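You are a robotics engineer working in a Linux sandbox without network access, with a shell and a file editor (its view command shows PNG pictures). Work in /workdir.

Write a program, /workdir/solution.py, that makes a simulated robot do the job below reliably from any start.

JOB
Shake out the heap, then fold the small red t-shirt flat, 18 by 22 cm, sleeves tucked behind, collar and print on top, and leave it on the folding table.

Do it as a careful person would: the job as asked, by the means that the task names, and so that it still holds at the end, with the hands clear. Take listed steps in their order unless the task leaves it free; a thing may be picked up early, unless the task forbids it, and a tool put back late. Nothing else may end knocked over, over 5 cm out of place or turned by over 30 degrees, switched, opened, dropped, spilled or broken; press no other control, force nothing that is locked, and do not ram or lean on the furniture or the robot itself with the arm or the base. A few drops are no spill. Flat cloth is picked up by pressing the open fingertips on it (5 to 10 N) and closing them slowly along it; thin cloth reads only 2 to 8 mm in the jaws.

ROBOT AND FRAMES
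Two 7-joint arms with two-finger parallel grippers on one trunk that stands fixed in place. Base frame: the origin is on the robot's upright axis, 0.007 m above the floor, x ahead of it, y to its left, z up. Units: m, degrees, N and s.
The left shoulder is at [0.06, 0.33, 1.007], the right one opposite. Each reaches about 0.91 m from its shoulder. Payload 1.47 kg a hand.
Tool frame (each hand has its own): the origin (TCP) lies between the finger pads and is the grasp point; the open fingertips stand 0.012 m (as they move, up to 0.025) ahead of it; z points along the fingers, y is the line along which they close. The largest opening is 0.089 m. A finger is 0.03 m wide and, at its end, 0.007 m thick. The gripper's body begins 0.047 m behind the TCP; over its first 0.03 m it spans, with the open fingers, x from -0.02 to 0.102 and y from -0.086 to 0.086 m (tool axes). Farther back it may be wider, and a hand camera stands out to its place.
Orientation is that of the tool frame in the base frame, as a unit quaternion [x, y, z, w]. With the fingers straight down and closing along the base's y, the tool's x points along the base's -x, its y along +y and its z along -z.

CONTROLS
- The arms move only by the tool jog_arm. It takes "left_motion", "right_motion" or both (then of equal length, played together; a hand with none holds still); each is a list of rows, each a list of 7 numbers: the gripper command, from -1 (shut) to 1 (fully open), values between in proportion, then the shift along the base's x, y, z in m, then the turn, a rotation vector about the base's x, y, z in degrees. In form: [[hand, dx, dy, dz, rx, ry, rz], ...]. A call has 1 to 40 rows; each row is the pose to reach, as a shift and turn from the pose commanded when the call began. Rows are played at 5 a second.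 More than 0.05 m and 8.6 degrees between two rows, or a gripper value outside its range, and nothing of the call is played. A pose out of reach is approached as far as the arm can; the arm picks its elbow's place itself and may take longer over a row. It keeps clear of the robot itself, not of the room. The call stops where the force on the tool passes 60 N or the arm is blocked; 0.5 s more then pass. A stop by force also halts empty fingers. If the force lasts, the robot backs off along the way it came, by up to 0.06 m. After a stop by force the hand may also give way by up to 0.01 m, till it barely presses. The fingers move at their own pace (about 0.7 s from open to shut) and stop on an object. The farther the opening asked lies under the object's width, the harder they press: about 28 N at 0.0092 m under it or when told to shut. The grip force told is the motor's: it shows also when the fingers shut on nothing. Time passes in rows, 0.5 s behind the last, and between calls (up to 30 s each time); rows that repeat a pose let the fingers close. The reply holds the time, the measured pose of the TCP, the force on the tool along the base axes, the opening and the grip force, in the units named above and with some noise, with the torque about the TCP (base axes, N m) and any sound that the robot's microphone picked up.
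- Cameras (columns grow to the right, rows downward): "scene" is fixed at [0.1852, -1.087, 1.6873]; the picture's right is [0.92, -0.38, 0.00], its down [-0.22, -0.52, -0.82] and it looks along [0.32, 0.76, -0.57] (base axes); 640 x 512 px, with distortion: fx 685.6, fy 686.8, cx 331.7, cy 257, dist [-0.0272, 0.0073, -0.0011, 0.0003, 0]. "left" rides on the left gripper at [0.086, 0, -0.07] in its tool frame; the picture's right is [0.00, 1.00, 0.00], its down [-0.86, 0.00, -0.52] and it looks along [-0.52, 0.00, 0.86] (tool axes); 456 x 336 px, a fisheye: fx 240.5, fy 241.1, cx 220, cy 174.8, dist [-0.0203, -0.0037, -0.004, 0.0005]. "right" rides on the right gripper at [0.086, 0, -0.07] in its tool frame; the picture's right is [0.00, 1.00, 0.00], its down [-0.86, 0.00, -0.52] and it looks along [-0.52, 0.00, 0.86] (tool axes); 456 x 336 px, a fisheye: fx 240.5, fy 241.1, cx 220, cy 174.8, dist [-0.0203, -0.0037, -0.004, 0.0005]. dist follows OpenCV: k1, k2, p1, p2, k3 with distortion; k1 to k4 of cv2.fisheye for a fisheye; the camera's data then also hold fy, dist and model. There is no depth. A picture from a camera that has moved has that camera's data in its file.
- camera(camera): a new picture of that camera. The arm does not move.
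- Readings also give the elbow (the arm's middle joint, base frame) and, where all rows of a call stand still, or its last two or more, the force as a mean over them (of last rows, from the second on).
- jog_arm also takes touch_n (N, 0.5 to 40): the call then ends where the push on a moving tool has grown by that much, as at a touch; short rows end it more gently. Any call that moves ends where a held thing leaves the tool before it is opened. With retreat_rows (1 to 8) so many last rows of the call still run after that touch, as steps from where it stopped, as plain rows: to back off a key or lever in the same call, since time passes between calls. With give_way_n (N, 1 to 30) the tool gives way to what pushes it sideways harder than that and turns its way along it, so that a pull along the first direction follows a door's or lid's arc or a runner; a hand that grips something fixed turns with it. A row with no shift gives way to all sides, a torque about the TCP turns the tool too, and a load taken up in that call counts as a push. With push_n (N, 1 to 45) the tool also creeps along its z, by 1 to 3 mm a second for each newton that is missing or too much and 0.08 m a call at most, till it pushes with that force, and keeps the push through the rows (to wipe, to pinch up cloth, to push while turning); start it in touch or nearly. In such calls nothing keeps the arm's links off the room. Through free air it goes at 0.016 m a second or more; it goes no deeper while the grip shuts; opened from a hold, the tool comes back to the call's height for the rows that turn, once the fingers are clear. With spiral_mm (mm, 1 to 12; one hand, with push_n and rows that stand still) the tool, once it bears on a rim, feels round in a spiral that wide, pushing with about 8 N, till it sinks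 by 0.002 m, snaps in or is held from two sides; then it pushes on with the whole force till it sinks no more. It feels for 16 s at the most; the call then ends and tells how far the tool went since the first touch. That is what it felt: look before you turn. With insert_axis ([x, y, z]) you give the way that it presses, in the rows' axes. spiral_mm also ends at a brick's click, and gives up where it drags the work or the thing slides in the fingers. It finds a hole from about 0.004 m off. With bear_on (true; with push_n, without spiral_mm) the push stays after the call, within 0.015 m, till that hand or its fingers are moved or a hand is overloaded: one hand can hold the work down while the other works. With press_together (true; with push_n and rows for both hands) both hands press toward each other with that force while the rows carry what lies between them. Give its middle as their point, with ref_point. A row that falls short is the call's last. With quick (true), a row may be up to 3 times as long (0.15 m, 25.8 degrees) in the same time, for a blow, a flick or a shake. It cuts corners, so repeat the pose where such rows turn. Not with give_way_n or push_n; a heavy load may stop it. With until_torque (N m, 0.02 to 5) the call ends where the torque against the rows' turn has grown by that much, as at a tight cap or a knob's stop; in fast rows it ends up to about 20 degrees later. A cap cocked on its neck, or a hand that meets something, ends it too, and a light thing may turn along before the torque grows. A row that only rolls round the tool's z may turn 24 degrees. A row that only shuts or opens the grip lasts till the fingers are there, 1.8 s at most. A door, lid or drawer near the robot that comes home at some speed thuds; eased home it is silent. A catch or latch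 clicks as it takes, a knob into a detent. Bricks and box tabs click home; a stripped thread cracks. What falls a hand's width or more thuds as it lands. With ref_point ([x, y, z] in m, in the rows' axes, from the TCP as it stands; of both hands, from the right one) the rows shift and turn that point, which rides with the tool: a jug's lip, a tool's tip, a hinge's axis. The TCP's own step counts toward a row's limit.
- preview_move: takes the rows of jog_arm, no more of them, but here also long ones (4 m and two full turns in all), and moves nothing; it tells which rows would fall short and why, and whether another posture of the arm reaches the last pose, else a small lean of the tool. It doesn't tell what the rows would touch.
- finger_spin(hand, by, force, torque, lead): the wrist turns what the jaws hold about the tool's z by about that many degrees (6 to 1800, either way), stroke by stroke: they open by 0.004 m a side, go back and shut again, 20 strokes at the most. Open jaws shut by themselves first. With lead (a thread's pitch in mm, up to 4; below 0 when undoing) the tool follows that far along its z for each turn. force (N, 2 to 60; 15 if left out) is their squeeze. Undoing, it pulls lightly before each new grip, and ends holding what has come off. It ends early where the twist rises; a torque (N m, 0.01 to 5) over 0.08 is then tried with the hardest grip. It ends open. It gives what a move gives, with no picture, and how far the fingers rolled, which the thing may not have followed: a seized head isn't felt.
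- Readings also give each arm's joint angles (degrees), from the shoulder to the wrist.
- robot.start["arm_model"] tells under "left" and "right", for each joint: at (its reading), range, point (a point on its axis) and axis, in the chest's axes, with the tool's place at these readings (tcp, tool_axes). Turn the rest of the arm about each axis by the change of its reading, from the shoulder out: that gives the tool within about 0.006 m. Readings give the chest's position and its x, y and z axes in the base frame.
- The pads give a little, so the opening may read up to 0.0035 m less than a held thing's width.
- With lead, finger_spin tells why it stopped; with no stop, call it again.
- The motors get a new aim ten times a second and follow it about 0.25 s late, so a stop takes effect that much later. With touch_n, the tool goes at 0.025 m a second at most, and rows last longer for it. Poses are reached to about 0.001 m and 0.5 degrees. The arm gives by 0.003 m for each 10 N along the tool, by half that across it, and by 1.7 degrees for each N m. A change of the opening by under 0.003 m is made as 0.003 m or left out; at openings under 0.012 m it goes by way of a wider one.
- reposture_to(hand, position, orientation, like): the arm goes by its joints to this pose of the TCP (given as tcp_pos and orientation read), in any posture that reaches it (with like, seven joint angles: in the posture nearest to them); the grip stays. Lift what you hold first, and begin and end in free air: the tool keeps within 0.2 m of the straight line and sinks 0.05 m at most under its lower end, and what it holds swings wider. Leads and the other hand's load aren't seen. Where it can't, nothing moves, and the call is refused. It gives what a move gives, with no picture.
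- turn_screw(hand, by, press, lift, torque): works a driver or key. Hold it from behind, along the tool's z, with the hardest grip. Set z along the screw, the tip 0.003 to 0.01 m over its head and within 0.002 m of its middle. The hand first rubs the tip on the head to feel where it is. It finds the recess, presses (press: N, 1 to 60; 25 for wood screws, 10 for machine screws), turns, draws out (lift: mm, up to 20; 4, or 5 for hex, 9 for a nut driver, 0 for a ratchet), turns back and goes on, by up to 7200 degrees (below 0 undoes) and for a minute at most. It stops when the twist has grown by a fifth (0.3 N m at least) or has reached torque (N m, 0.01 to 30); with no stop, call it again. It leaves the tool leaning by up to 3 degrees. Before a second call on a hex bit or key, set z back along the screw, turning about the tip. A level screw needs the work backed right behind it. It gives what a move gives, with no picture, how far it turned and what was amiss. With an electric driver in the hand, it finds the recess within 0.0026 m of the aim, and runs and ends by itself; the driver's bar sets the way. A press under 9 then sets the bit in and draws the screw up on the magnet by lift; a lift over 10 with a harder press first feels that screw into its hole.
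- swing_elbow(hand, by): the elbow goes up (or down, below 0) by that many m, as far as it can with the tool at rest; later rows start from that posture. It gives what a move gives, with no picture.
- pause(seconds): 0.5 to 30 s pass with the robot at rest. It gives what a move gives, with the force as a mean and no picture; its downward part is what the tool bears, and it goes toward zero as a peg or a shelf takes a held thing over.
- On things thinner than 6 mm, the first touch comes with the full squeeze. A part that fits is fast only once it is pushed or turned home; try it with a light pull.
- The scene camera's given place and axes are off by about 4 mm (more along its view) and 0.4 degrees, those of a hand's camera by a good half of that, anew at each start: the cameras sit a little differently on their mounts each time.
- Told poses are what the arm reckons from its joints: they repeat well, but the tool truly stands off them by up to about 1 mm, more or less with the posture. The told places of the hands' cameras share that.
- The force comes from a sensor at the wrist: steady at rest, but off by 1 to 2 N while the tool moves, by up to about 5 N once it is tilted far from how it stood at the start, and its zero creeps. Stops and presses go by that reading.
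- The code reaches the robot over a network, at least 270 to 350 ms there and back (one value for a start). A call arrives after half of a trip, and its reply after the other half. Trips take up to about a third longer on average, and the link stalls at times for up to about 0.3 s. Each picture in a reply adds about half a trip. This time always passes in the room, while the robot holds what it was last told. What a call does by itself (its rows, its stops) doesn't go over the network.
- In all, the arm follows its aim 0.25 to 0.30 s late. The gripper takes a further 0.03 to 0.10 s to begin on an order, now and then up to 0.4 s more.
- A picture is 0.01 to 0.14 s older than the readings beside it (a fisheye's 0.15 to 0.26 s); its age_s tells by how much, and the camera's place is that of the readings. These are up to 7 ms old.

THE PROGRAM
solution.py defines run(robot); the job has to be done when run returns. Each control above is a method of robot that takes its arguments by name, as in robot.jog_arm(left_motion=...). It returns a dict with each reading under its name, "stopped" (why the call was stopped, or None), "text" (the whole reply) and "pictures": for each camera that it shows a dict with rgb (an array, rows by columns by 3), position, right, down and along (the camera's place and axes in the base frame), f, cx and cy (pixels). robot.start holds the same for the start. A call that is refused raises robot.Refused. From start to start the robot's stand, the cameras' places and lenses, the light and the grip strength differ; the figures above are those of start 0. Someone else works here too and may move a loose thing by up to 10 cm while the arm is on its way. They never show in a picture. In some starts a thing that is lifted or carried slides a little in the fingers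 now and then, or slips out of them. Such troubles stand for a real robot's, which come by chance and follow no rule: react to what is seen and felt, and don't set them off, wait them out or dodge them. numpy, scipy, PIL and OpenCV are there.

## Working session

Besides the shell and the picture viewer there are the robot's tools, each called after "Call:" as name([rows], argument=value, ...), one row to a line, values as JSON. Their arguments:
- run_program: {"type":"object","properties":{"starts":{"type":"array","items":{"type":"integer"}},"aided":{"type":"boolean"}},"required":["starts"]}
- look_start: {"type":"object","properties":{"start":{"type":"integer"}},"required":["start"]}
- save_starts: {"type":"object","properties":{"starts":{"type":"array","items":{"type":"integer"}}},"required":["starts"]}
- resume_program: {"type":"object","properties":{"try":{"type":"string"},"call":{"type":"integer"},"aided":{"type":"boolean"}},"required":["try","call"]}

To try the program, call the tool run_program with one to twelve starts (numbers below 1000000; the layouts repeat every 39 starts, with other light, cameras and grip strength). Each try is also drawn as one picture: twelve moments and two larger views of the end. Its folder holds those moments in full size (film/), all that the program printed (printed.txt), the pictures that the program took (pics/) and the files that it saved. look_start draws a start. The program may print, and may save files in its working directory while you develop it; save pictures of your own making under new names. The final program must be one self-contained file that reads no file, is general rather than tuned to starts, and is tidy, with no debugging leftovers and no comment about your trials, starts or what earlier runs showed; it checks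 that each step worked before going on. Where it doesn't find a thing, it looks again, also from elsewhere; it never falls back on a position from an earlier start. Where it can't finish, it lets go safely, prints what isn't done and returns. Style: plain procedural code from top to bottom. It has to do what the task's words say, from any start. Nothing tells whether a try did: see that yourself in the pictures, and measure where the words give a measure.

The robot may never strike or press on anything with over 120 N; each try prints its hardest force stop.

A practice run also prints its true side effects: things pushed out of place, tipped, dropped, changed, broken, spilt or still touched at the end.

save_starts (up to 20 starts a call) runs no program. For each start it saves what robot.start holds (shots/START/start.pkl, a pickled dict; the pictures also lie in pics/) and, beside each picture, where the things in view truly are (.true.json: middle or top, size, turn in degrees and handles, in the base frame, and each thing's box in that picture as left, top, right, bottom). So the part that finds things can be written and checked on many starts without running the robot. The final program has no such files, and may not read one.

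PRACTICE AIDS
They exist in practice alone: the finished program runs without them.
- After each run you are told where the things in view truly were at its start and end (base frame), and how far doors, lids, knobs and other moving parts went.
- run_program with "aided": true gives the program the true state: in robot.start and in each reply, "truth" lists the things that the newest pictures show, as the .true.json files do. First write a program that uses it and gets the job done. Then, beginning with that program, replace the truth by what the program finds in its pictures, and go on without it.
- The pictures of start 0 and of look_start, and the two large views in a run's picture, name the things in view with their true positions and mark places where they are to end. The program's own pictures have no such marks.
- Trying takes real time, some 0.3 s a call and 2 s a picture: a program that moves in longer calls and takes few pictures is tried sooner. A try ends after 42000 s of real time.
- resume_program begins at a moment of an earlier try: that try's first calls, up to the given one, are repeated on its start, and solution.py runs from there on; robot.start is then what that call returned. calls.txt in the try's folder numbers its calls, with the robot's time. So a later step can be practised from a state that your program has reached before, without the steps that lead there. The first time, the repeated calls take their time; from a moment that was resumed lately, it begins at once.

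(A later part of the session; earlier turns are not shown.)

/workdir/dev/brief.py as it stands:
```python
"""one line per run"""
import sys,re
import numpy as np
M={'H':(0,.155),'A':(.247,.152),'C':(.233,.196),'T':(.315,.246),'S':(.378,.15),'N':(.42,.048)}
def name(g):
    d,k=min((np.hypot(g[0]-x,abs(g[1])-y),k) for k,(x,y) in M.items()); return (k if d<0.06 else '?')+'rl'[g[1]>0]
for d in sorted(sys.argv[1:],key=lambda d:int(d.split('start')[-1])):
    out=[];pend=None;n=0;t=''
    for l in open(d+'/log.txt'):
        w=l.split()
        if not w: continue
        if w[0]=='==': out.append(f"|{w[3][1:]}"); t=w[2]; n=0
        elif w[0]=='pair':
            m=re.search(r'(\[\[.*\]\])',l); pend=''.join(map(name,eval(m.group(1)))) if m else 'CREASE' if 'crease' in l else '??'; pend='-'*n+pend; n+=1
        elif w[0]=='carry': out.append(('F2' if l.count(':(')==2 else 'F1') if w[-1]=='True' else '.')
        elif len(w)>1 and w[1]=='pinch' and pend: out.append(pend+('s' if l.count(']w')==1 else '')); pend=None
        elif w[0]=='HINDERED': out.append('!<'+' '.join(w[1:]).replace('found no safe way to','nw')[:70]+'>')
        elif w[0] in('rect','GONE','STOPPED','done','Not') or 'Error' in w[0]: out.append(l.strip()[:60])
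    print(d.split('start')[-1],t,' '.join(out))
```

```bash
cd /workdir/dev; cat parts/40_shaking.py
```

```text
# ---------------------------------------------------------------- shaking out

LAY_X = -0.16
HEM_CORNERS = np.multiply(HALF_CUT["hem"], [[1, 1], [1, -1]])
CREASE = np.array([(0.012, WIDTH / 2), (0.39, WIDTH / 2)])


def shake_rows(hands, begin, stroke):
    steps = [{hand: (begin[hand]["point"] - drop * UP, None, None) for hand in hands}
             for drop in (stroke, 0, stroke, 0, 0)]
    return plan(together(*steps), begin, **FASTEST)


def shake(hands):
    """Jerk the hanging shirt up and down."""
    rows = first(shake_rows(hands, posture(), stroke) for stroke in (0.13, 0.08, 0.04, 0.0))
    perform(rows, "shake the shirt", quick=True)
    check_hold(hands)


def trail_rows(hand, begin):
    """Rows that hang the shirt from one hand, and rows that then draw it along the table toward the far arm."""
    held, side = begin[hand]["point"], SIDE[rig["far"]]
    lift = at(held[:2] - 0.03 * heading(outward(hand, held)), max(held[2], 0.15))
    for half, z, toward, x in itertools.product((0.23, 0.15), (0.54, 0.45), (side, -side), (-0.07, -0.1)):
        ys = np.array([0.03 - half, 0.11 - half, half]) * toward - 0.05
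        poses = [(point, relaxed(hand, point), None) for point in np.column_stack([[x] * 3, ys, [z, z - 0.09, 0.045]])]
        up = plan({hand: [(lift, None, None, 2), poses[0]]}, begin, **BRISK)
        out = up and plan({hand: poses[1:]}, up[-1], **BRISK)
        if out and shake_rows([hand], up[-1], 0.08):
            return up, out
    return None, None


def shake_by_one_hand(hand):
    up, out = trail_rows(hand, posture())
    perform(up, "lift the shirt", quick=True)
    rig["airborne"] = True
    shake([hand])
    perform(out, "draw the shirt out", quick=True)
    let_go([hand])


def span_of(state):
    """The line from the right hand to the left: its middle, the way it faces and its length."""
    left, right = state["left"]["point"][:2], state["right"]["point"][:2]
    return (left + right) / 2, wrap(bearing(left - right) - 90), np.linalg.norm(left - right)


def yaw_of(tool):
    """The side that the camera would be on if the fingers were swung straight down."""
    return np.degrees(np.arctan2(tool[1, 0] + tool[0, 1], tool[0, 0] - tool[1, 1]))


def both_hands(begin, middle, facing, gap, z):
    """Waypoints at the ends of a level line; the hands turn along with it as far as is easy."""
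    step = {}
    for hand in HANDS:
        point = at(middle + SIDE[hand] * gap / 2 * heading(facing + 90), z)
        yaw = yaw_of(begin[hand]["tool"]) + facing - span_of(begin)[1]
        yaw = outward(hand, point) + np.clip(wrap(yaw - outward(hand, point)), -75, 75)
        step[hand] = point, relaxed(hand, point, yaw), None
    return step


def stretch_rows(begin, gap):
    middle, facing, _ = span_of(begin)
    return plan(together(both_hands(begin, middle, facing, gap, begin["left"]["point"][2])), begin, step=0.01)


def hoist_rows(begin):
    """Rows that lift two pinches and turn the shirt to hang along the table's front, with room to stretch it."""
    middle, facing, gap = span_of(begin)
    for lead, goal in itertools.product((0.0, 0.2), ((-0.11, -0.06), (-0.14, -0.02), (-0.13, -0.1), (-0.2, -0.06))):
        steps = [both_hands(begin, middle + max(share, lead) * (goal - middle), (1 - share) * facing, gap,
                            0.13 + 0.3 * share ** 0.6) for share in np.linspace(0, 1, 3 + int(abs(facing) / 25))]
        rows = plan(together(*steps), begin, **BRISK)
        if rows and stretch_rows(rows[-1], 0.52):
            return rows
    return None


def stretch():
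    """Draw the hands apart until the cloth between them is just taut."""
    perform(first(stretch_rows(posture(), gap) for gap in (0.52, 0.48, 0.42)), "stretch the shirt", touch_n=3)
    check_hold(HANDS)


def fling_rows(begin, end, facing, travel, depth):
    """Rows to the start of a swing, and the swing that throws the shirt out and lays it down."""
    gap, way = span_of(begin)[2] - 0.005, heading(facing)
    ahead = np.array([1, 1, 1, 1, 1, 1, 0.95, 0.7, 0.35, 0]) * travel - [0.22, 0.22, 0.12, 0, 0, 0, 0, 0, 0, 0]
    heights = 0.04 + np.array([0.39, 0.41, 0.38, 0.32, 0.43, 0.36, 0.22, 0.11, 0.06, 0]) * min(1, depth / 0.38)
    steps = [both_hands(begin, end + x * way, facing, gap, z) for x, z in zip(ahead, heights)]
    ready = plan(together(both_hands(begin, end + (travel - 0.09) * way, facing, gap, heights[0])), begin, **BRISK)
    swing = ready and plan(together(*steps), ready[-1], **FASTEST)
    return (ready, swing) if swing and len(swing) == len(steps) else None


def site_cost(places):
    """How awkward these places are to pinch at, the first two of them with both hands at once."""
    awkward = np.maximum(-0.3 - places[:, 1], places[:, 1] - np.interp(places[:, 0], [-0.1, 0], [0.2, 0.09]))
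    return 40 * (awkward.clip(0) ** 2).sum() + 0.3 * min(crowding(*places[:2]), crowding(*places[1::-1]), 1.5) ** 2


def lay_sites(gap, depth, wanted, y, facings):
    """Where the hands may end, which way they throw and how far they travel back, best first.

    The hanging shirt should land at `y`, or else where its `wanted` points are easy to pinch."""
    sites = []
    for facing, middle in itertools.product(facings, np.arange(-0.22, 0.08, 0.01)):
        half = gap / 2 * heading(facing + 90)
        end = np.array([LAY_X + abs(half[0]), middle])
        if y is None:
            cost = site_cost(np.vstack([end + spun(wanted, facing), end + half, end - half])) + 0.004 * abs(facing)
        else:
            cost = 10 * abs(middle - y)
        for travel in np.arange(0, 0.25, 0.03):
            if all(np.linalg.norm(at(end + travel * heading(facing) + SIDE[hand] * half, min(depth + 0.09, 0.47))
                                  - shoulder(hand)) < 0.89 for hand in HANDS):
                sites.append((cost - travel, end, facing, travel))
    return [site[1:] for site in sorted(sites, key=lambda site: site[0])]


def hung(grips, points):
    """Points of the cut when the shirt hangs from two grips: how far below them and to the left of their middle."""
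    along = unit(grips[0] - grips[1])
    below = across(along) * np.sign(([0.22, 0.0] - grips[0]) @ across(along) + 1e-9)
    return (points - (grips[0] + grips[1]) / 2) @ np.column_stack([below, along])


def shake_by_both_hands(grips, y=None):
    """Lift, stretch and shake the pinched shirt and throw it out flat; `grips` are the held points of the cut."""
    perform(hoist_rows(posture()), "lift the shirt", quick=True)
    rig["airborne"] = True
    check_hold(HANDS)
    stretch()
    shake(HANDS)
    stretch()
    gap = span_of(posture())[2]
    depth, wanted = np.interp(gap, [0.36, 0.46], [0.35, 0.29]), [(0.25, 0.2), (0.25, -0.2)]
    facings = (0, 15, -15) if y is None else (0,)
    if grips is not None and abs(np.linalg.norm(grips[0] - grips[1]) - gap) < 0.06:
        depth, wanted = max(hung(grips, CUT)[:, 0].max(), 0.27), hung(grips, HEM_CORNERS)
        if throws_needed(grips) < 1:
            wanted = hung(grips, np.vstack([CREASE * [1, SIDE[rig["near"]]], [(0.3, 0.19), (0.3, -0.19)]]))
            facings = (0,)
    sites = lay_sites(gap, depth, wanted, y, facings)
    ready, swing = first(fling_rows(posture(), *site, depth) for site in sites) or (None, None)
    perform(ready, "carry the shirt", quick=True)
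    perform(swing, "lay the shirt out", quick=True)
    log("laid", gap, span_of(swing[3])[0] - span_of(swing[-1])[0], span_of(swing[-1])[:2])
    smooth = {"travel": -0.025 * heading(span_of(swing[-1])[1]), "rise": 0, "apex": 0, "lean": 45, "layers": 0.008}
    perform(carry_rows({hand: smooth for hand in HANDS}, posture()), "draw the shirt smooth")
    landed = np.zeros_like(ON_TABLE)
    for camera in ("scene", *HANDS):
        landed |= cloth_cells(photograph(camera)) & ON_TABLE & (MAP[..., 0] > span_of(posture())[0][0] + 0.03)
        if area_of(landed) > 0.006:
            return let_go(HANDS, (-0.02, 0.0))
    raise Hindered("did not get the shirt onto the table")


def put_down():
    """After a setback: bring what is still held onto the table and open the hands."""
    keeper = first(hand for hand in (rig["near"], rig["far"]) if holds(hand) and rig["airborne"])
    others = [hand for hand in HANDS if hand != keeper and rig["grip"][hand] < 0.9]
    if others:
        let_go(others)
    if keeper:
        rows = first(route({OTHER[keeper]: pose}) for pose in parking_poses(OTHER[keeper]))
        if rows:
            play(rows, quick=True)
        up, out = trail_rows(keeper, posture())
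        low = at(np.clip(tcp_of(keeper)[:2], (-0.08, -0.2), (0.1, 0.05)), 0.06)
        rows = up + out if up else plan({keeper: [(low, relaxed(keeper, low), None)]}, margin=0.0)
        if rows:
            play(rows, quick=True)
        let_go([keeper])


def crowding(left, right):
    """0 where both hands can pinch at these points with ease, up to 1 where they hardly can, more where not."""
    shares = np.linspace(0, 1, 12)[:, None]
    arms = [point + shares * (shoulder(hand)[:2] - point) for hand, point in zip(HANDS, (left, right))]
    reach = max(np.linalg.norm(arm[0] - arm[-1]) for arm in arms)
    apart = np.linalg.norm(arms[0][:, None] - arms[1], axis=2)
    passing = min(apart[-1].min(), apart[:, -1].min())
    warmer = np.linalg.norm(np.maximum([0.05, 0.21] - np.vstack(arms), 0), axis=1).min()
    crossed = abs(wrap(bearing(left - right) - 90 + rig["yaw"]))
    return max(0, (reach - 0.82) / 0.05, (0.15 - apart.min()) / 0.16, (0.21 - passing) / 0.09, (0.12 - warmer) / 0.05,
               (crossed - 70) / 50)


def throws_needed(grips):
    """About how many throws have to follow one by these grips, until the shirt has been thrown by its hem."""
    distances = np.linalg.norm(HEM_CORNERS[:, None] - grips, axis=2).min(1)
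    if distances.max() < 0.08:
        return 4 * distances.max()
    flap, held = -hung(grips, CUT)[:, 0].min(), distances < 0.07
    hidden = ~held & (hung(grips, HEM_CORNERS)[:, 0] < flap + 0.03)
    return 2 - held.any() + hidden.sum() + 4 * flap


def corner_spots(view, lie):
    """Places to pinch at the corners of the lying shirt, with the point of the cut there and a measure of doubt."""
    spots = []
    for corner, inward, bend in corners_of(view["shirt"]):
        grip = on_cut(lie, corner)
        near = np.linalg.norm(lie["rim"] - corner, axis=1) < 0.05
        doubt = 0.6 * (1 - lie["match"][near].mean()) + 5 * min(CUT_TREE.query(grip)[0], 0.1) if lie["sure"] else 0
        depth = 0.008 if lie["sure"] and doubt < 0.2 else 0.018
        point = np.maximum(corner + depth * inward, [FRONT + 0.016, RIGHT + 0.016])
        if view["shirt"][cell_of(point)]:
            spots.append({"point": point, "closing": bearing(inward), "leeway": 90, "opening": 0.04,
                          "grip": on_cut(lie, point) * [1, -1 if lie["face_up"] else 1],
                          "doubt": doubt + max(0, 1 - bend / 70)})
    return spots


def making_way(begin, spot):
    """Rows that carry the near hand's pinch round to where it lets the far hand reach its spot."""
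    near, far = rig["near"], rig["far"]
    held = begin[near]["point"][:2]
    start = bearing(held - spot["point"])
    radius = np.clip(0.85 * np.linalg.norm(held - spot["point"]), 0.22, 0.3)
    for angle in sorted(SIDE[near] * np.array([-20, 10, 40, 70, 95]), key=lambda angle: abs(angle - start)):
        arc = [at(spot["point"] + radius * heading(angle), 0.11) for angle in np.linspace(start, angle, 4)[1:]]
        if arc[-1][1] > RIGHT - 0.08 and crowding(**{near: arc[-1][:2], far: spot["point"]}) < 0.6:
            rows = plan({near: [(at(held - 0.01 * heading(outward(near, held)), 0.07), None, None)]
                         + [(point, relaxed(near, point), None) for point in arc]}, begin, step=0.06, swing=20)
            if rows and approach({far: spot}, hoist_rows, rows[-1], tries=4):
                return rows
    return None


def pinch_pair(view, pair):
    """Pinch two corners, at once or one after the other; False, with nothing moved, if neither can be done."""
    near, far = rig["near"], rig["far"]
    way = crowding(pair["left"]["point"], pair["right"]["point"]) < 1 and approach(pair, hoist_rows)
    if way:
        pinch(view, pair, way)
        return True
    way = approach({near: pair[near]}, lambda state: making_way(state, pair[far]), tries=2)
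    if way:
        pinch(view, {near: pair[near]}, way)
        perform(making_way(posture(), pair[far]), "make way for the other hand", quick=True)
        pinch(view, {far: pair[far]}, approach({far: pair[far]}, hoist_rows))
    return bool(way)


def pair_cost(left, right, sure):
    """The lower, the sooner a throw by these two spots leads to the shirt lying flat."""
    cost = left["doubt"] + right["doubt"] + 0.3 * min(1, crowding(left["point"], right["point"]))
    if not sure:
        return cost - 4 * np.linalg.norm(left["point"] - right["point"])
    grips = np.array([left["grip"], right["grip"]])
    needed, repeats = throws_needed(grips), sum(np.abs(grips - earlier).max() < 0.06 for earlier in rig["tried"])
    return cost + needed + repeats * (0.3 if needed < 1 else 1.2)


def shake_out(view, lie, by_both):
    """One round of shaking, by the most promising corners that the hands can take."""
    near, spots, middle = rig["near"], corner_spots(view, lie), MAP[view["shirt"]].mean(0)
    options = [(7 + spot["doubt"] - 5 * np.linalg.norm(spot["point"] - middle), [spot]) for spot in spots]
    if by_both:
        pairs = itertools.product(*[[spot for spot in spots if pinch_tools(hand, spot)] for hand in HANDS])
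        options += [(pair_cost(left, right, lie["sure"]), [left, right]) for left, right in pairs
                    if np.linalg.norm(left["point"] - right["point"]) > 0.19]
    options.sort(key=lambda option: option[0] + rig["luck"].random() * (0.15 + 0.5 * rig["setbacks"]))
    for cost, chosen in options:
        if len(chosen) == 2:
            closing = bearing(chosen[0]["point"] - chosen[1]["point"])
            grips = np.array([spot["grip"] for spot in chosen]) if lie["sure"] else None
            log("pair", cost, chosen[0]["point"], chosen[1]["point"], grips)
            if pinch_pair(view, {hand: {**spot, "closing": closing} for hand, spot in zip(HANDS, chosen)}):
                rig["tried"] += [grips] if lie["sure"] else []
                return shake_by_both_hands(grips)
        else:
            way = approach({near: chosen[0]}, lambda state: trail_rows(near, state)[1], tries=4)
            if way:
                pinch(view, {near: chosen[0]}, way)
                return shake_by_one_hand(near)
    raise Hindered("found no corner of the shirt within reach")
```

```bash
cd /workdir/dev; cat parts/50_folding.py; cat e14.py
```

```text
# ---------------------------------------------------------------- folding

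def carry_rows(spots, begin, least=-1.0):
    """Rows that carry pinched cloth over in an arc, the wrists leaning ahead so that its edge falls forward."""
    for ease in [ease for ease in (1.0, 0.7, 0.35, 0.0, -0.35, -0.8) if ease >= least]:
        ways = {}
        for hand, spot in spots.items():
            point, tool, travel = begin[hand]["point"], begin[hand]["tool"], spot["travel"]
            leans = np.degrees(np.arcsin(-tool[:2, 2] @ unit(travel)))
            roll = np.radians(ease and ease * spot["lean"] - leans) * at(across(unit(travel)), 0)
            end = at(point[:2] + travel, pinch_height(turn(roll) @ tool) + spot["layers"])
            shares = np.array([0, 0.06, 0.2, 0.4, 0.6, 0.8, 0.94, 1])
            heights = np.maximum(2 * spot["apex"] * np.sqrt(shares * (1 - shares)), spot["rise"] * (1 - shares ** 2))
            ways[hand] = [(point + share * (end - point) + height * UP, turn(share * roll) @ tool, None)
                          for share, height in zip(shares, heights)]
        rows = plan(ways, begin, step=0.03, margin=0.006)
        if rows:
            rig["ease"] = ease
            return rows
    return None


def carry(view, spots, least=-1.0):
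    """Fold the cloth at the spots over by their travel; False, with nothing moved, if the arms can't."""
    way = approach(spots, lambda state: carry_rows(spots, state, least))
    log("carry", {hand: (spot["point"], spot["travel"]) for hand, spot in spots.items()}, bool(way) or rig["why"])
    if way:
        pinch(view, spots, way)
        perform(carry_rows(spots, posture()), "fold the cloth over")
        log("ease", rig["ease"], [(round(bearing(tool[:2, 1])), round(np.degrees(np.arccos(-tool[2, 2])))) for tool in way[1].values()])
        let_go(spots, 0.03 * unit(sum(spot["travel"] for spot in spots.values())))
    return bool(way)


def measured(lie, points):
    """How far points lie from the hem toward the collar, and to the left of the shirt's middle line."""
    return spun(points - lie["hem"], -lie["angle"]).T


def flap_spots(view, lie, side, inner=0.0):
    """Where to pinch what stands out at one side of the fold's width: at the sleeve and at the hem.

    With `inner`, the spots keep that far from the shirt's ends."""
    rim = outline(view["shirt"])
    along, aside = measured(lie, rim)
    outward_way = side * heading(lie["angle"] + 90)
    spots = []
    for part, slant in (((along > 0.22) & (along < LENGTH - inner), -0.2), ((along < 0.16) & (along > inner - 0.05), 0.15)):
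        tip = np.argmax(np.where(part, side * aside - slant * along, -1))
        excess = side * aside[tip] - WIDTH / 2
        inward = unit(MAP[view["shirt"] & (np.linalg.norm(MAP - rim[tip], axis=-1) < 0.04)].mean(0) - rim[tip])
        point = np.maximum(rim[tip] + 0.01 * inward, [FRONT + 0.016, RIGHT + 0.016])
        reach = (point - lie["hem"]) @ outward_way - WIDTH / 2
        if excess > 0.018:
            spots.append({"point": point, "closing": lie["angle"] + 90, "leeway": 90, "opening": 0.035,
                          "excess": excess, "travel": -max(1.9 * reach, excess + 0.01) * outward_way,
                          "rise": 0.005, "apex": 0.01 + 0.5 * reach, "lean": 45, "layers": 0.012})
    return spots


def fold_side(view, lie, side):
    """Fold a side in with both hands, or else its widest part with one."""
    for inner in (0.0, 0.09, 0.13):
        spots = sorted(flap_spots(view, lie, side, inner), key=lambda spot: -spot["excess"])
        options = [dict(zip(HANDS, pair)) for pair in itertools.permutations(spots, 2)
                   if crowding(pair[0]["point"], pair[1]["point"]) < 1.5]
        options += [{hand: spot} for spot in spots for hand in (rig["near"], rig["far"])]
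        if any(carry(view, option) for option in options):
            return
    raise Hindered("could not reach the shirt's side")


def crease_ends(view, lie, side, aside):
    """Spots for both hands at the ends of a line from hem to shoulder, so that the shirt will land on its face."""
    stations = np.arange(-0.03, 0.45, CELL)
    line = lie["hem"] + spun(np.column_stack([stations, np.full_like(stations, side * aside)]), lie["angle"])
    line = line[view["shirt"][cell_of(line)] & (line > [FRONT + 0.004, RIGHT + 0.004]).all(1)]
    if len(line) * CELL < 0.34:
        return None
    ends = [line[6], line[-8]][::side if lie["face_up"] else -side]
    return {hand: {"point": point, "closing": lie["angle"] + 90, "leeway": 45, "opening": 0.035,
                   "grip": on_cut(lie, point) * [1, -1 if lie["face_up"] else 1]} for hand, point in zip(HANDS, ends)}


def side_to_begin(view, lie):
    """The side of the shirt that lies flat enough, and within reach, to be folded first; None if neither does."""
    marks = np.array([(0.06, 0.154), (0.13, 0.153), (0.2, 0.152), (0.395, 0.11), (0.41, 0.07), (0.0, 0.09)])
    sides = []
    for side in (1, -1):
        pair = crease_ends(view, lie, side, WIDTH / 2)
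        off = cKDTree(lie["rim"]).query(placed(lie, marks * [1, side]))[0]
        log("side", side, (1000 * off).round().astype(int).tolist().__repr__(), pair and crowding(pair["left"]["point"], pair["right"]["point"]))
        if pair and np.all(off < [0.02, 0.016, 0.016, 0.014, 0.014, 0.04]):
            sides.append((crowding(pair["left"]["point"], pair["right"]["point"]), side))
    flat = lie["sure"] and area_of(view["shirt"]) > 0.1
    return min(sides)[1] if flat and sides and min(sides)[0] < 1 else None


def lay_by_crease(view, lie, side, aside):
    """Hang the shirt from its first crease and lay it on its face with that crease along the table's front.

    Returns how it should lie then, or None where the hands can't take it."""
    pair = crease_ends(view, lie, side, aside)
    log("pair", 0, pair and (pair["left"]["point"], pair["right"]["point"]), "crease")
    if not pair or not pinch_pair(view, pair):
        return None
    side = 1 if pair["left"]["grip"][0] > pair["right"]["grip"][0] else -1
    shake_by_both_hands(np.array([spot["grip"] for spot in pair.values()]), -0.075 - 0.025 * side)
    return {"angle": 90 * side, "side": side}


def creased_lie(view, earlier):
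    """How the shirt lies once a side is folded in, found from its straight crease and its collar."""
    rim, side, best = outline(view["shirt"]), earlier["side"], []
    for angle in earlier["angle"] + np.arange(-30, 30.1, 0.5):
        outward_way = side * heading(angle + 90)
        offsets = rim[normals_of(rim) @ outward_way > 0.9] @ outward_way
        if len(offsets):
            votes = np.exp(-((offsets[:, None] - offsets) / 0.008) ** 2).sum(1)
            best.append((votes.max(), angle, offsets[votes.argmax()]))
    votes, angle, offset = max(best)
    hem = spun([(rim @ heading(angle)).max() - LENGTH, side * (offset - WIDTH / 2)], angle)
    return {"hem": hem, "angle": angle, "size": 1.0, "side": side, "face_up": False, "crease": 0.004 * votes}


def shoulder_spots(view, lie, rise, towed=0.0):
    """Spots at the strip's upper corners. Lifting them by `rise` first draws the hem nearer, for a shorter way."""
    rim, way = outline(view["shirt"]), heading(lie["angle"])
    along, aside = measured(lie, rim)
    points = np.array([rim[np.argmax(along + 0.8 * side * aside)] - spun([NECK_DEPTH, side * 0.012], lie["angle"])
                       for side in (lie["side"], -lie["side"])])
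    drawn = np.interp(rise, [0.01, 0.15, 0.19, 0.233], [0, 0.07, 0.105, 0.15])
    travel = 2 * (measured(lie, points)[0].mean() - LENGTH + HEIGHT) - 0.005 - drawn
    return {hand: {"point": np.maximum(point - towed * way, [FRONT + 0.016, RIGHT + 0.016]),
                   "closing": lie["angle"] + CLOSING, "leeway": 75, "opening": 0.035, "travel": -travel * way,
                   "rise": rise, "apex": APEX, "lean": 45, "layers": 0.015}
            for hand, point in zip((rig["far"], rig["near"]), points)}


def fold_in_half(view, lie):
    """Carry both shoulders over to the hem; False, with nothing moved, if the hands can't from here."""
    return any(carry(view, shoulder_spots(view, lie, rise), least) for least in (0.7, 0.0) for rise in RISES)


def tow(view, lie):
    """Draw the strip along by its hem, to where both hands can take its shoulders."""
    way = heading(lie["angle"])
    along, aside = measured(lie, MAP[view["shirt"]])
    hem = lie["hem"] + (along[np.abs(aside) < 0.015].min() + 0.01) * way
    for distance in np.arange(0.04, 0.3, 0.04):
        spots = shoulder_spots(view, lie, 0.233, distance - 0.01)
        if approach(spots, lambda state: carry_rows(spots, state, 0.0)) and (hem - distance * way)[1] > RIGHT + 0.02:
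            spot = {"point": hem, "closing": lie["angle"], "leeway": 90, "opening": 0.035, "travel": -distance * way,
                    "rise": 0.005, "apex": 0.012, "lean": 0, "layers": 0.006}
            if any(carry(view, {hand: spot}) for hand in (rig["far"], rig["near"])):
                return
    raise Hindered("could not reach the shoulders")
traced('pinch','let_go')
def sweep_rows(spots,begin,least=-1):
    for ease in [e for e in (1.0,0.7,0.35,0.0,-0.35) if e>=least]:
        ways={}
        for h,s in spots.items():
            p,tool=begin[h]['point'],begin[h]['tool']; P=np.array(s['path']); way=unit(P[-1,:2]-P[-3,:2]); n=len(P)
            leans=np.degrees(np.arcsin(-tool[:2,2]@way)); roll=np.radians(ease and ease*s['lean']-leans)*at(across(way),0)
            if not s['lean']: roll=np.radians(ease*s['spin'])*UP
            dz=pinch_height(turn(roll)@tool)-p[2]
            ways[h]=[(p+q+k*dz*UP,turn(k*roll)@tool,None) for q,k in zip(P,np.linspace(0,1,n))]
        rows=plan(ways,begin,step=0.03,margin=0.006)
        if rows: rig['ease']=ease; return rows
def sweep(v,spots):
    way=approach(spots,lambda st:sweep_rows(spots,st,0.7)) or approach(spots,lambda st:sweep_rows(spots,st))
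    log('carry',{h:(s['point'],np.array(s['path'][-1])) for h,s in spots.items()},bool(way) or rig['why'])
    pinch(v,spots,way); rows=sweep_rows(spots,posture()); k=len(rows)//2
    perform(rows[:k],'sweep'); photograph('scene'); perform(rows[k:],'sweep'); photograph('scene')
    log('ease',rig['ease'],[(round(bearing(t[:2,1])),round(np.degrees(np.arccos(-t[2,2])))) for t in way[1].values()])
    let_go(spots,0.02*unit(sum(np.array(s['path'][-1][:2])-s['path'][-3][:2] for s in spots.values())))
def run(robot):
    pickstart(robot)
    try: main()
    except Exception:
        import traceback; print(traceback.format_exc()[-600:],rig['why'])
def ends(v,lie,aside):
    st=np.arange(-0.06,0.45,CELL); line=lie['hem']+spun(np.column_stack([st,np.full_like(st,aside)]),lie['angle'])
    line=line[v['shirt'][cell_of(line)]&(line[:,0]>FRONT+0.004)]; return line[6],line[-7]
def main():
    global NECK_DEPTH,APEX,RISES,CLOSING
    NECK_DEPTH,APEX,RISES,CLOSING=0.008,0.12,(0.01,0.19,0.233),0
    near,far=rig['near'],rig['far']; side=SIDE[far]
    v=look(); lie=recognise(v); S=corner_spots(v,lie)
    pair={h:{**min(S,key=lambda s:np.linalg.norm(s['grip']-c)),'closing':90} for h,c in zip(HANDS,HEM_CORNERS)}
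    pinch_pair(v,pair); shake_by_both_hands(np.array([s['grip'] for s in pair.values()]),-0.085)
    v=look(); lie=recognise(v); log('lie',lie['score'],lie['angle'],lie['hem'],lie['size']); fold_side(v,lie,side)
    for k in (0,-1):
        v=look(); S=flap_spots(v,lie,-side); S and carry(v,{near:S[k]})
    v=look(); rim=outline(v['shirt']); al,asd=measured(lie,rim); spots={}
    goal=-side*90-wrap(lie['angle']); C=placed(lie,[0.21,0]); C1=np.array([-0.085,-0.01])
    for h,e in((near,1),(far,-1)):
        p=np.maximum(rim[np.argmax(e*(al-side*asd))]-spun([e*0.012,-e*side*0.012],lie['angle']),[FRONT+0.016,-1])
        spots[h]=dict(point=p,closing=lie['angle']+90,leeway=90,opening=0.045,lean=0,spin=goal,path=[at(C+s*(C1-C)+spun(p-C,s*goal)-p,0.01) for s in np.linspace(0,1,8)])
    sweep(v,spots)
    v=look(); lie=creased_lie(v,dict(angle=-side*90,side=-side)); log('crease',lie); fold_in_half(v,lie)
    v=look(); photograph('scene'); P=MAP[v['shirt']]; log('rect',np.array(cv2.minAreaRect(P.astype('f4'))[1]),area_of(print_cells(v))*1e4)
```

```bash
cd /workdir/dev; cat xdev.py mk.py sub.py e12.py wt.sh
```

```text
# ================= development harness
import pickle, time, builtins
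def print(*a,**k):
    with open('log.txt','a') as f: builtins.print(*a,**k,file=f)
def short(v):
    if isinstance(v,np.ndarray): return str(v.round(3).tolist()) if v.size<=4 else '.'
    if isinstance(v,(float,np.floating)): return f'{v:.3f}'
    if isinstance(v,dict): return '.' if 'rgb' in v or 'joints' in str(v.get('left',''))[:2000] else '{'+' '.join(f'{k}:{short(x)}' for k,x in v.items())+'}'
    if isinstance(v,(list,tuple)): return '('+' '.join(map(short,v))+')' if len(v)<6 else '.'
    return str(v)[:40]
def log(*a): print('  ',*map(short,a))
def status(tag=''):
    r=rig['now']
    print(f"{r['t']:.0f}s/{time.time()-rig['w']:.0f}",tag,*[f"{h[0]}{short(tcp_of(h))}w{r[h+'_gripper_width']*1000:.1f}" for h in HANDS if rig['grip'][h]<0])
def traced(*names):
    for n in names:
        def w(*a,_f=globals()[n],_n=n,**k):
            try: return _f(*a,**k)
            finally: status(_n)
        globals()[n]=w
class Spy:
    def __init__(s,r): s.r=r; s.start=r.start; s.Refused=r.Refused
    def __getattr__(s,n): return getattr(s.r,n)
    def jog_arm(s,**k):
        t=rig['now']['t']; r=s.r.jog_arm(**k); keep=lambda d:{a:b for a,b in d.items() if a.startswith(('left_','right_')) or a in('t','stopped')}
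        with open('jogs.pk','ab') as f: pickle.dump((keep(rig['now']),k,keep(r)),f)
        if r['stopped'] and 'as was asked' not in r['stopped']: print('  STOPPED',r['stopped'])
        for l in r['text'].split('\n'):
            if l and not l.startswith(('t:','left_','right_','chest','left joints','right joints','stops so','hardest','stopped in')): print('  >',l)
        return r
    def reposture_to(s,**k):
        print('  reposture',k['hand'],rig['now'][k['hand']+'_joint angles'],np.round(k['like']),rig['now']['t']); r=s.r.reposture_to(**k); print('    ->',r[k['hand']+'_joint angles'],r['t'],r['stopped']); return r
    def camera(s,camera):
        r=s.r.camera(camera=camera); rig['n']+=1
        t=[t for t in r.get('truth',[]) if 'shirt' in t['name']]
        rig['truth']={k:(to_table(v) if k in('centre','corners','own_corners','neck') else v) for k,v in t[0].items()} if t else None
        tag='scene' if camera=='scene' else 'top' if tcp_of(camera)[2]>0.35 else 'near'
        pickle.dump(dict(pic=r['pictures'][camera],R=rig['axes'],o=rig['origin'],truth=rig['truth'],tag=tag,memo=rig.get('memo'),start={k:rig['start'][k] for k in('arm_model','chest position','chest axes')},r={k:v for k,v in rig['now'].items() if k not in('pictures','text','arm_model')}),open(f"s{rig['n']:03d}_{tag}_{camera}.pkl",'wb'))
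        if tag=='top': print(f"== s{rig['n']:03d} {rig['now']['t']:.0f}s",rig['truth'] and rig['truth']['lies_open'])
        return r
def init(robot):
    st={**START0,**{k:v for k,v in robot.start.items() if k not in('arm_model','chest position','chest axes')}}
    rig.update(robot=Spy(robot),start=st,now=robot.start,n=0,w=time.time())
    if 'left_tcp_pos' not in robot.start: rig['now']=robot.pause(seconds=0.5)
    rig['grip']={h:(rig['now'][h+'_gripper_width']/0.0445-1 if rig['now'][h+'_gripper_width']>0.02 else -1.0) for h in HANDS}
    set_frame(YAW,ORG); rig['near']=min(HANDS,key=lambda h:np.linalg.norm(shoulder(h)[:2]-[0,-0.05])); rig.update(far=OTHER[rig['near']],setbacks=0,tried=[],airborne=False,why=None,luck=np.random.default_rng(0))
def unroll():
    for h in HANDS:
        q=np.array(rig['now'][h+'_joint angles']); ax=arm_pose(h,q)[3][6]
        perform(first(plan({h:[(0.5*(p+tcp_of(h)),turn(-ax*np.radians(q[6])*0.45)@tool_of(h),None),(p,M,None)]},**BRISK) for p,M,_ in parking_poses(h) for p in [p+0.08*UP]),'unroll',quick=True)
import sys
from util import *
def block(starts):
    D={}
    for i in starts:
        R,o=true_frame(i);s=load(i)
        D[i]=(np.degrees(np.arctan2(R[1,0],R[0,0])).item(),o.tolist(),{k:s[k] for k in('arm_model','chest position','chest axes','left_tcp_pos')})
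    return f"\nDEV={D!r}\n"+'''
def pickstart(robot):
    global YAW,ORG,START0,NO
    NO=min(DEV,key=lambda i:np.linalg.norm(np.array(DEV[i][2]['left_tcp_pos'])-robot.start.get('left_tcp_pos',0)))
    YAW,ORG,START0=DEV[NO]; init(robot)
'''
src=''.join(open(f).read() for f in sorted(glob.glob('parts/[1-8]*.py')))
open('/workdir/solution.py','w').write(src+open('xdev.py').read()+block(map(int,sys.argv[2:]))+open(sys.argv[1]).read())
def sub(f,a,b):
    s=open(f).read(); assert s.count(a)==1,(f,a,s.count(a)); open(f,'w').write(s.replace(a,b))
def cut(f,a,b,new):
    s=open(f).read(); i=s.index(a); j=s.index(b,i+1) if b else len(s); open(f,'w').write(s[:i]+new+s[j:])
M,V,R,H,S,F=['parts/'+n+'.py' for n in('10_motion','20_vision','25_shirt','30_handling','40_shaking','50_folding')]
traced('pinch','stretch','let_go')
def run(robot):
    global NECK_DEPTH,APEX,RISES,CLOSING
    pickstart(robot); k=list(DEV).index(NO)
    NECK_DEPTH=(0.006,0.012)[k%2]; APEX=(0.14,0.09)[k//2%2]; RISES=((0.01,0.19,0.233),(0.19,0.233))[k in(3,10)]; CLOSING=(0,0,90)[k%3]
    log('variant',NO,dict(nd=NECK_DEPTH,ap=APEX,cl=CLOSING))
    try: main()
    except Exception:
        import traceback; print(traceback.format_exc())
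def main():
    unroll(); shaken=False; lie=None; step='shake'; folds=0
    while rig['now']['t']<330:
        try:
            v=look(); rig['airborne']=False
            if area_of(v['shirt'])<0.005: return print('GONE')
            if step=='shake':
                lie=recognise(v)
                log('lie',lie['score'],lie['sure'],'up' if lie['face_up'] else 'down',wrap(lie['angle']),lie['size'],'area',area_of(v['shirt']))
                side=shaken and side_to_begin(v,lie)
                if side and not lie['face_up']:
                    fold_side(v,lie,side); step='carry'; lie['side']=side; folds=0
                else:
                    new=side and lay_by_crease(v,lie,side,WIDTH/2+0.003)
                    if new: lie,step,folds=new,'narrow',0
                    elif rig['now']['t']>225: return
                    else: shake_out(v,lie,shaken); shaken=True
            elif step=='carry':
                E=[s['excess'] for s in flap_spots(v,lie,lie['side'])]; log('excess',E); folds+=1
                al,asd=measured(lie,outline(v['shirt']))
                if (lie['side']*asd)[(al<0.06)|(al>0.38)].max()>WIDTH/2+0.03 and E and folds<3: fold_side(v,lie,lie['side'])
                else:
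                    c=creased_lie(v,lie); log('crease',c)
                    lie=lay_by_crease(v,c,lie['side'],WIDTH/2-0.01); step='narrow' if lie else 'shake'; folds=0
            elif step=='narrow':
                lie=creased_lie(v,lie); log('crease',lie); folds+=1
                E={s:[sp['excess'] for sp in flap_spots(v,lie,s)] for s in(1,-1)}; side=max(E,key=lambda s:max(E[s],default=0)); log('excess',E)
                if E[side] and folds<4: fold_side(v,lie,side)
                elif fold_in_half(v,lie): step='inspect'
                else: tow(v,lie)
            else:
                photograph('scene'); P=MAP[v['shirt']]; log('rect',np.array(cv2.minAreaRect(P.astype('f4'))[1]),area_of(print_cells(v))*1e4); return
            rig['setbacks']=0
        except Hindered as e:
            log('HINDERED',str(e),rig.get('why')); rig['setbacks']+=1
            if rig['setbacks']>4: return
            if rig['airborne']: step='shake'
            try: put_down()
            except Hindered as e: log('HINDERED again',str(e),rig.get('why'))
#!/bin/bash
rm -rf /tmp/fake/w_start*; export OMP_NUM_THREADS=1 OPENBLAS_NUM_THREADS=1
echo "$@" | xargs -n1 -P2 timeout 200 python3 world.py
python3 brief.py /tmp/fake/w_start*
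```

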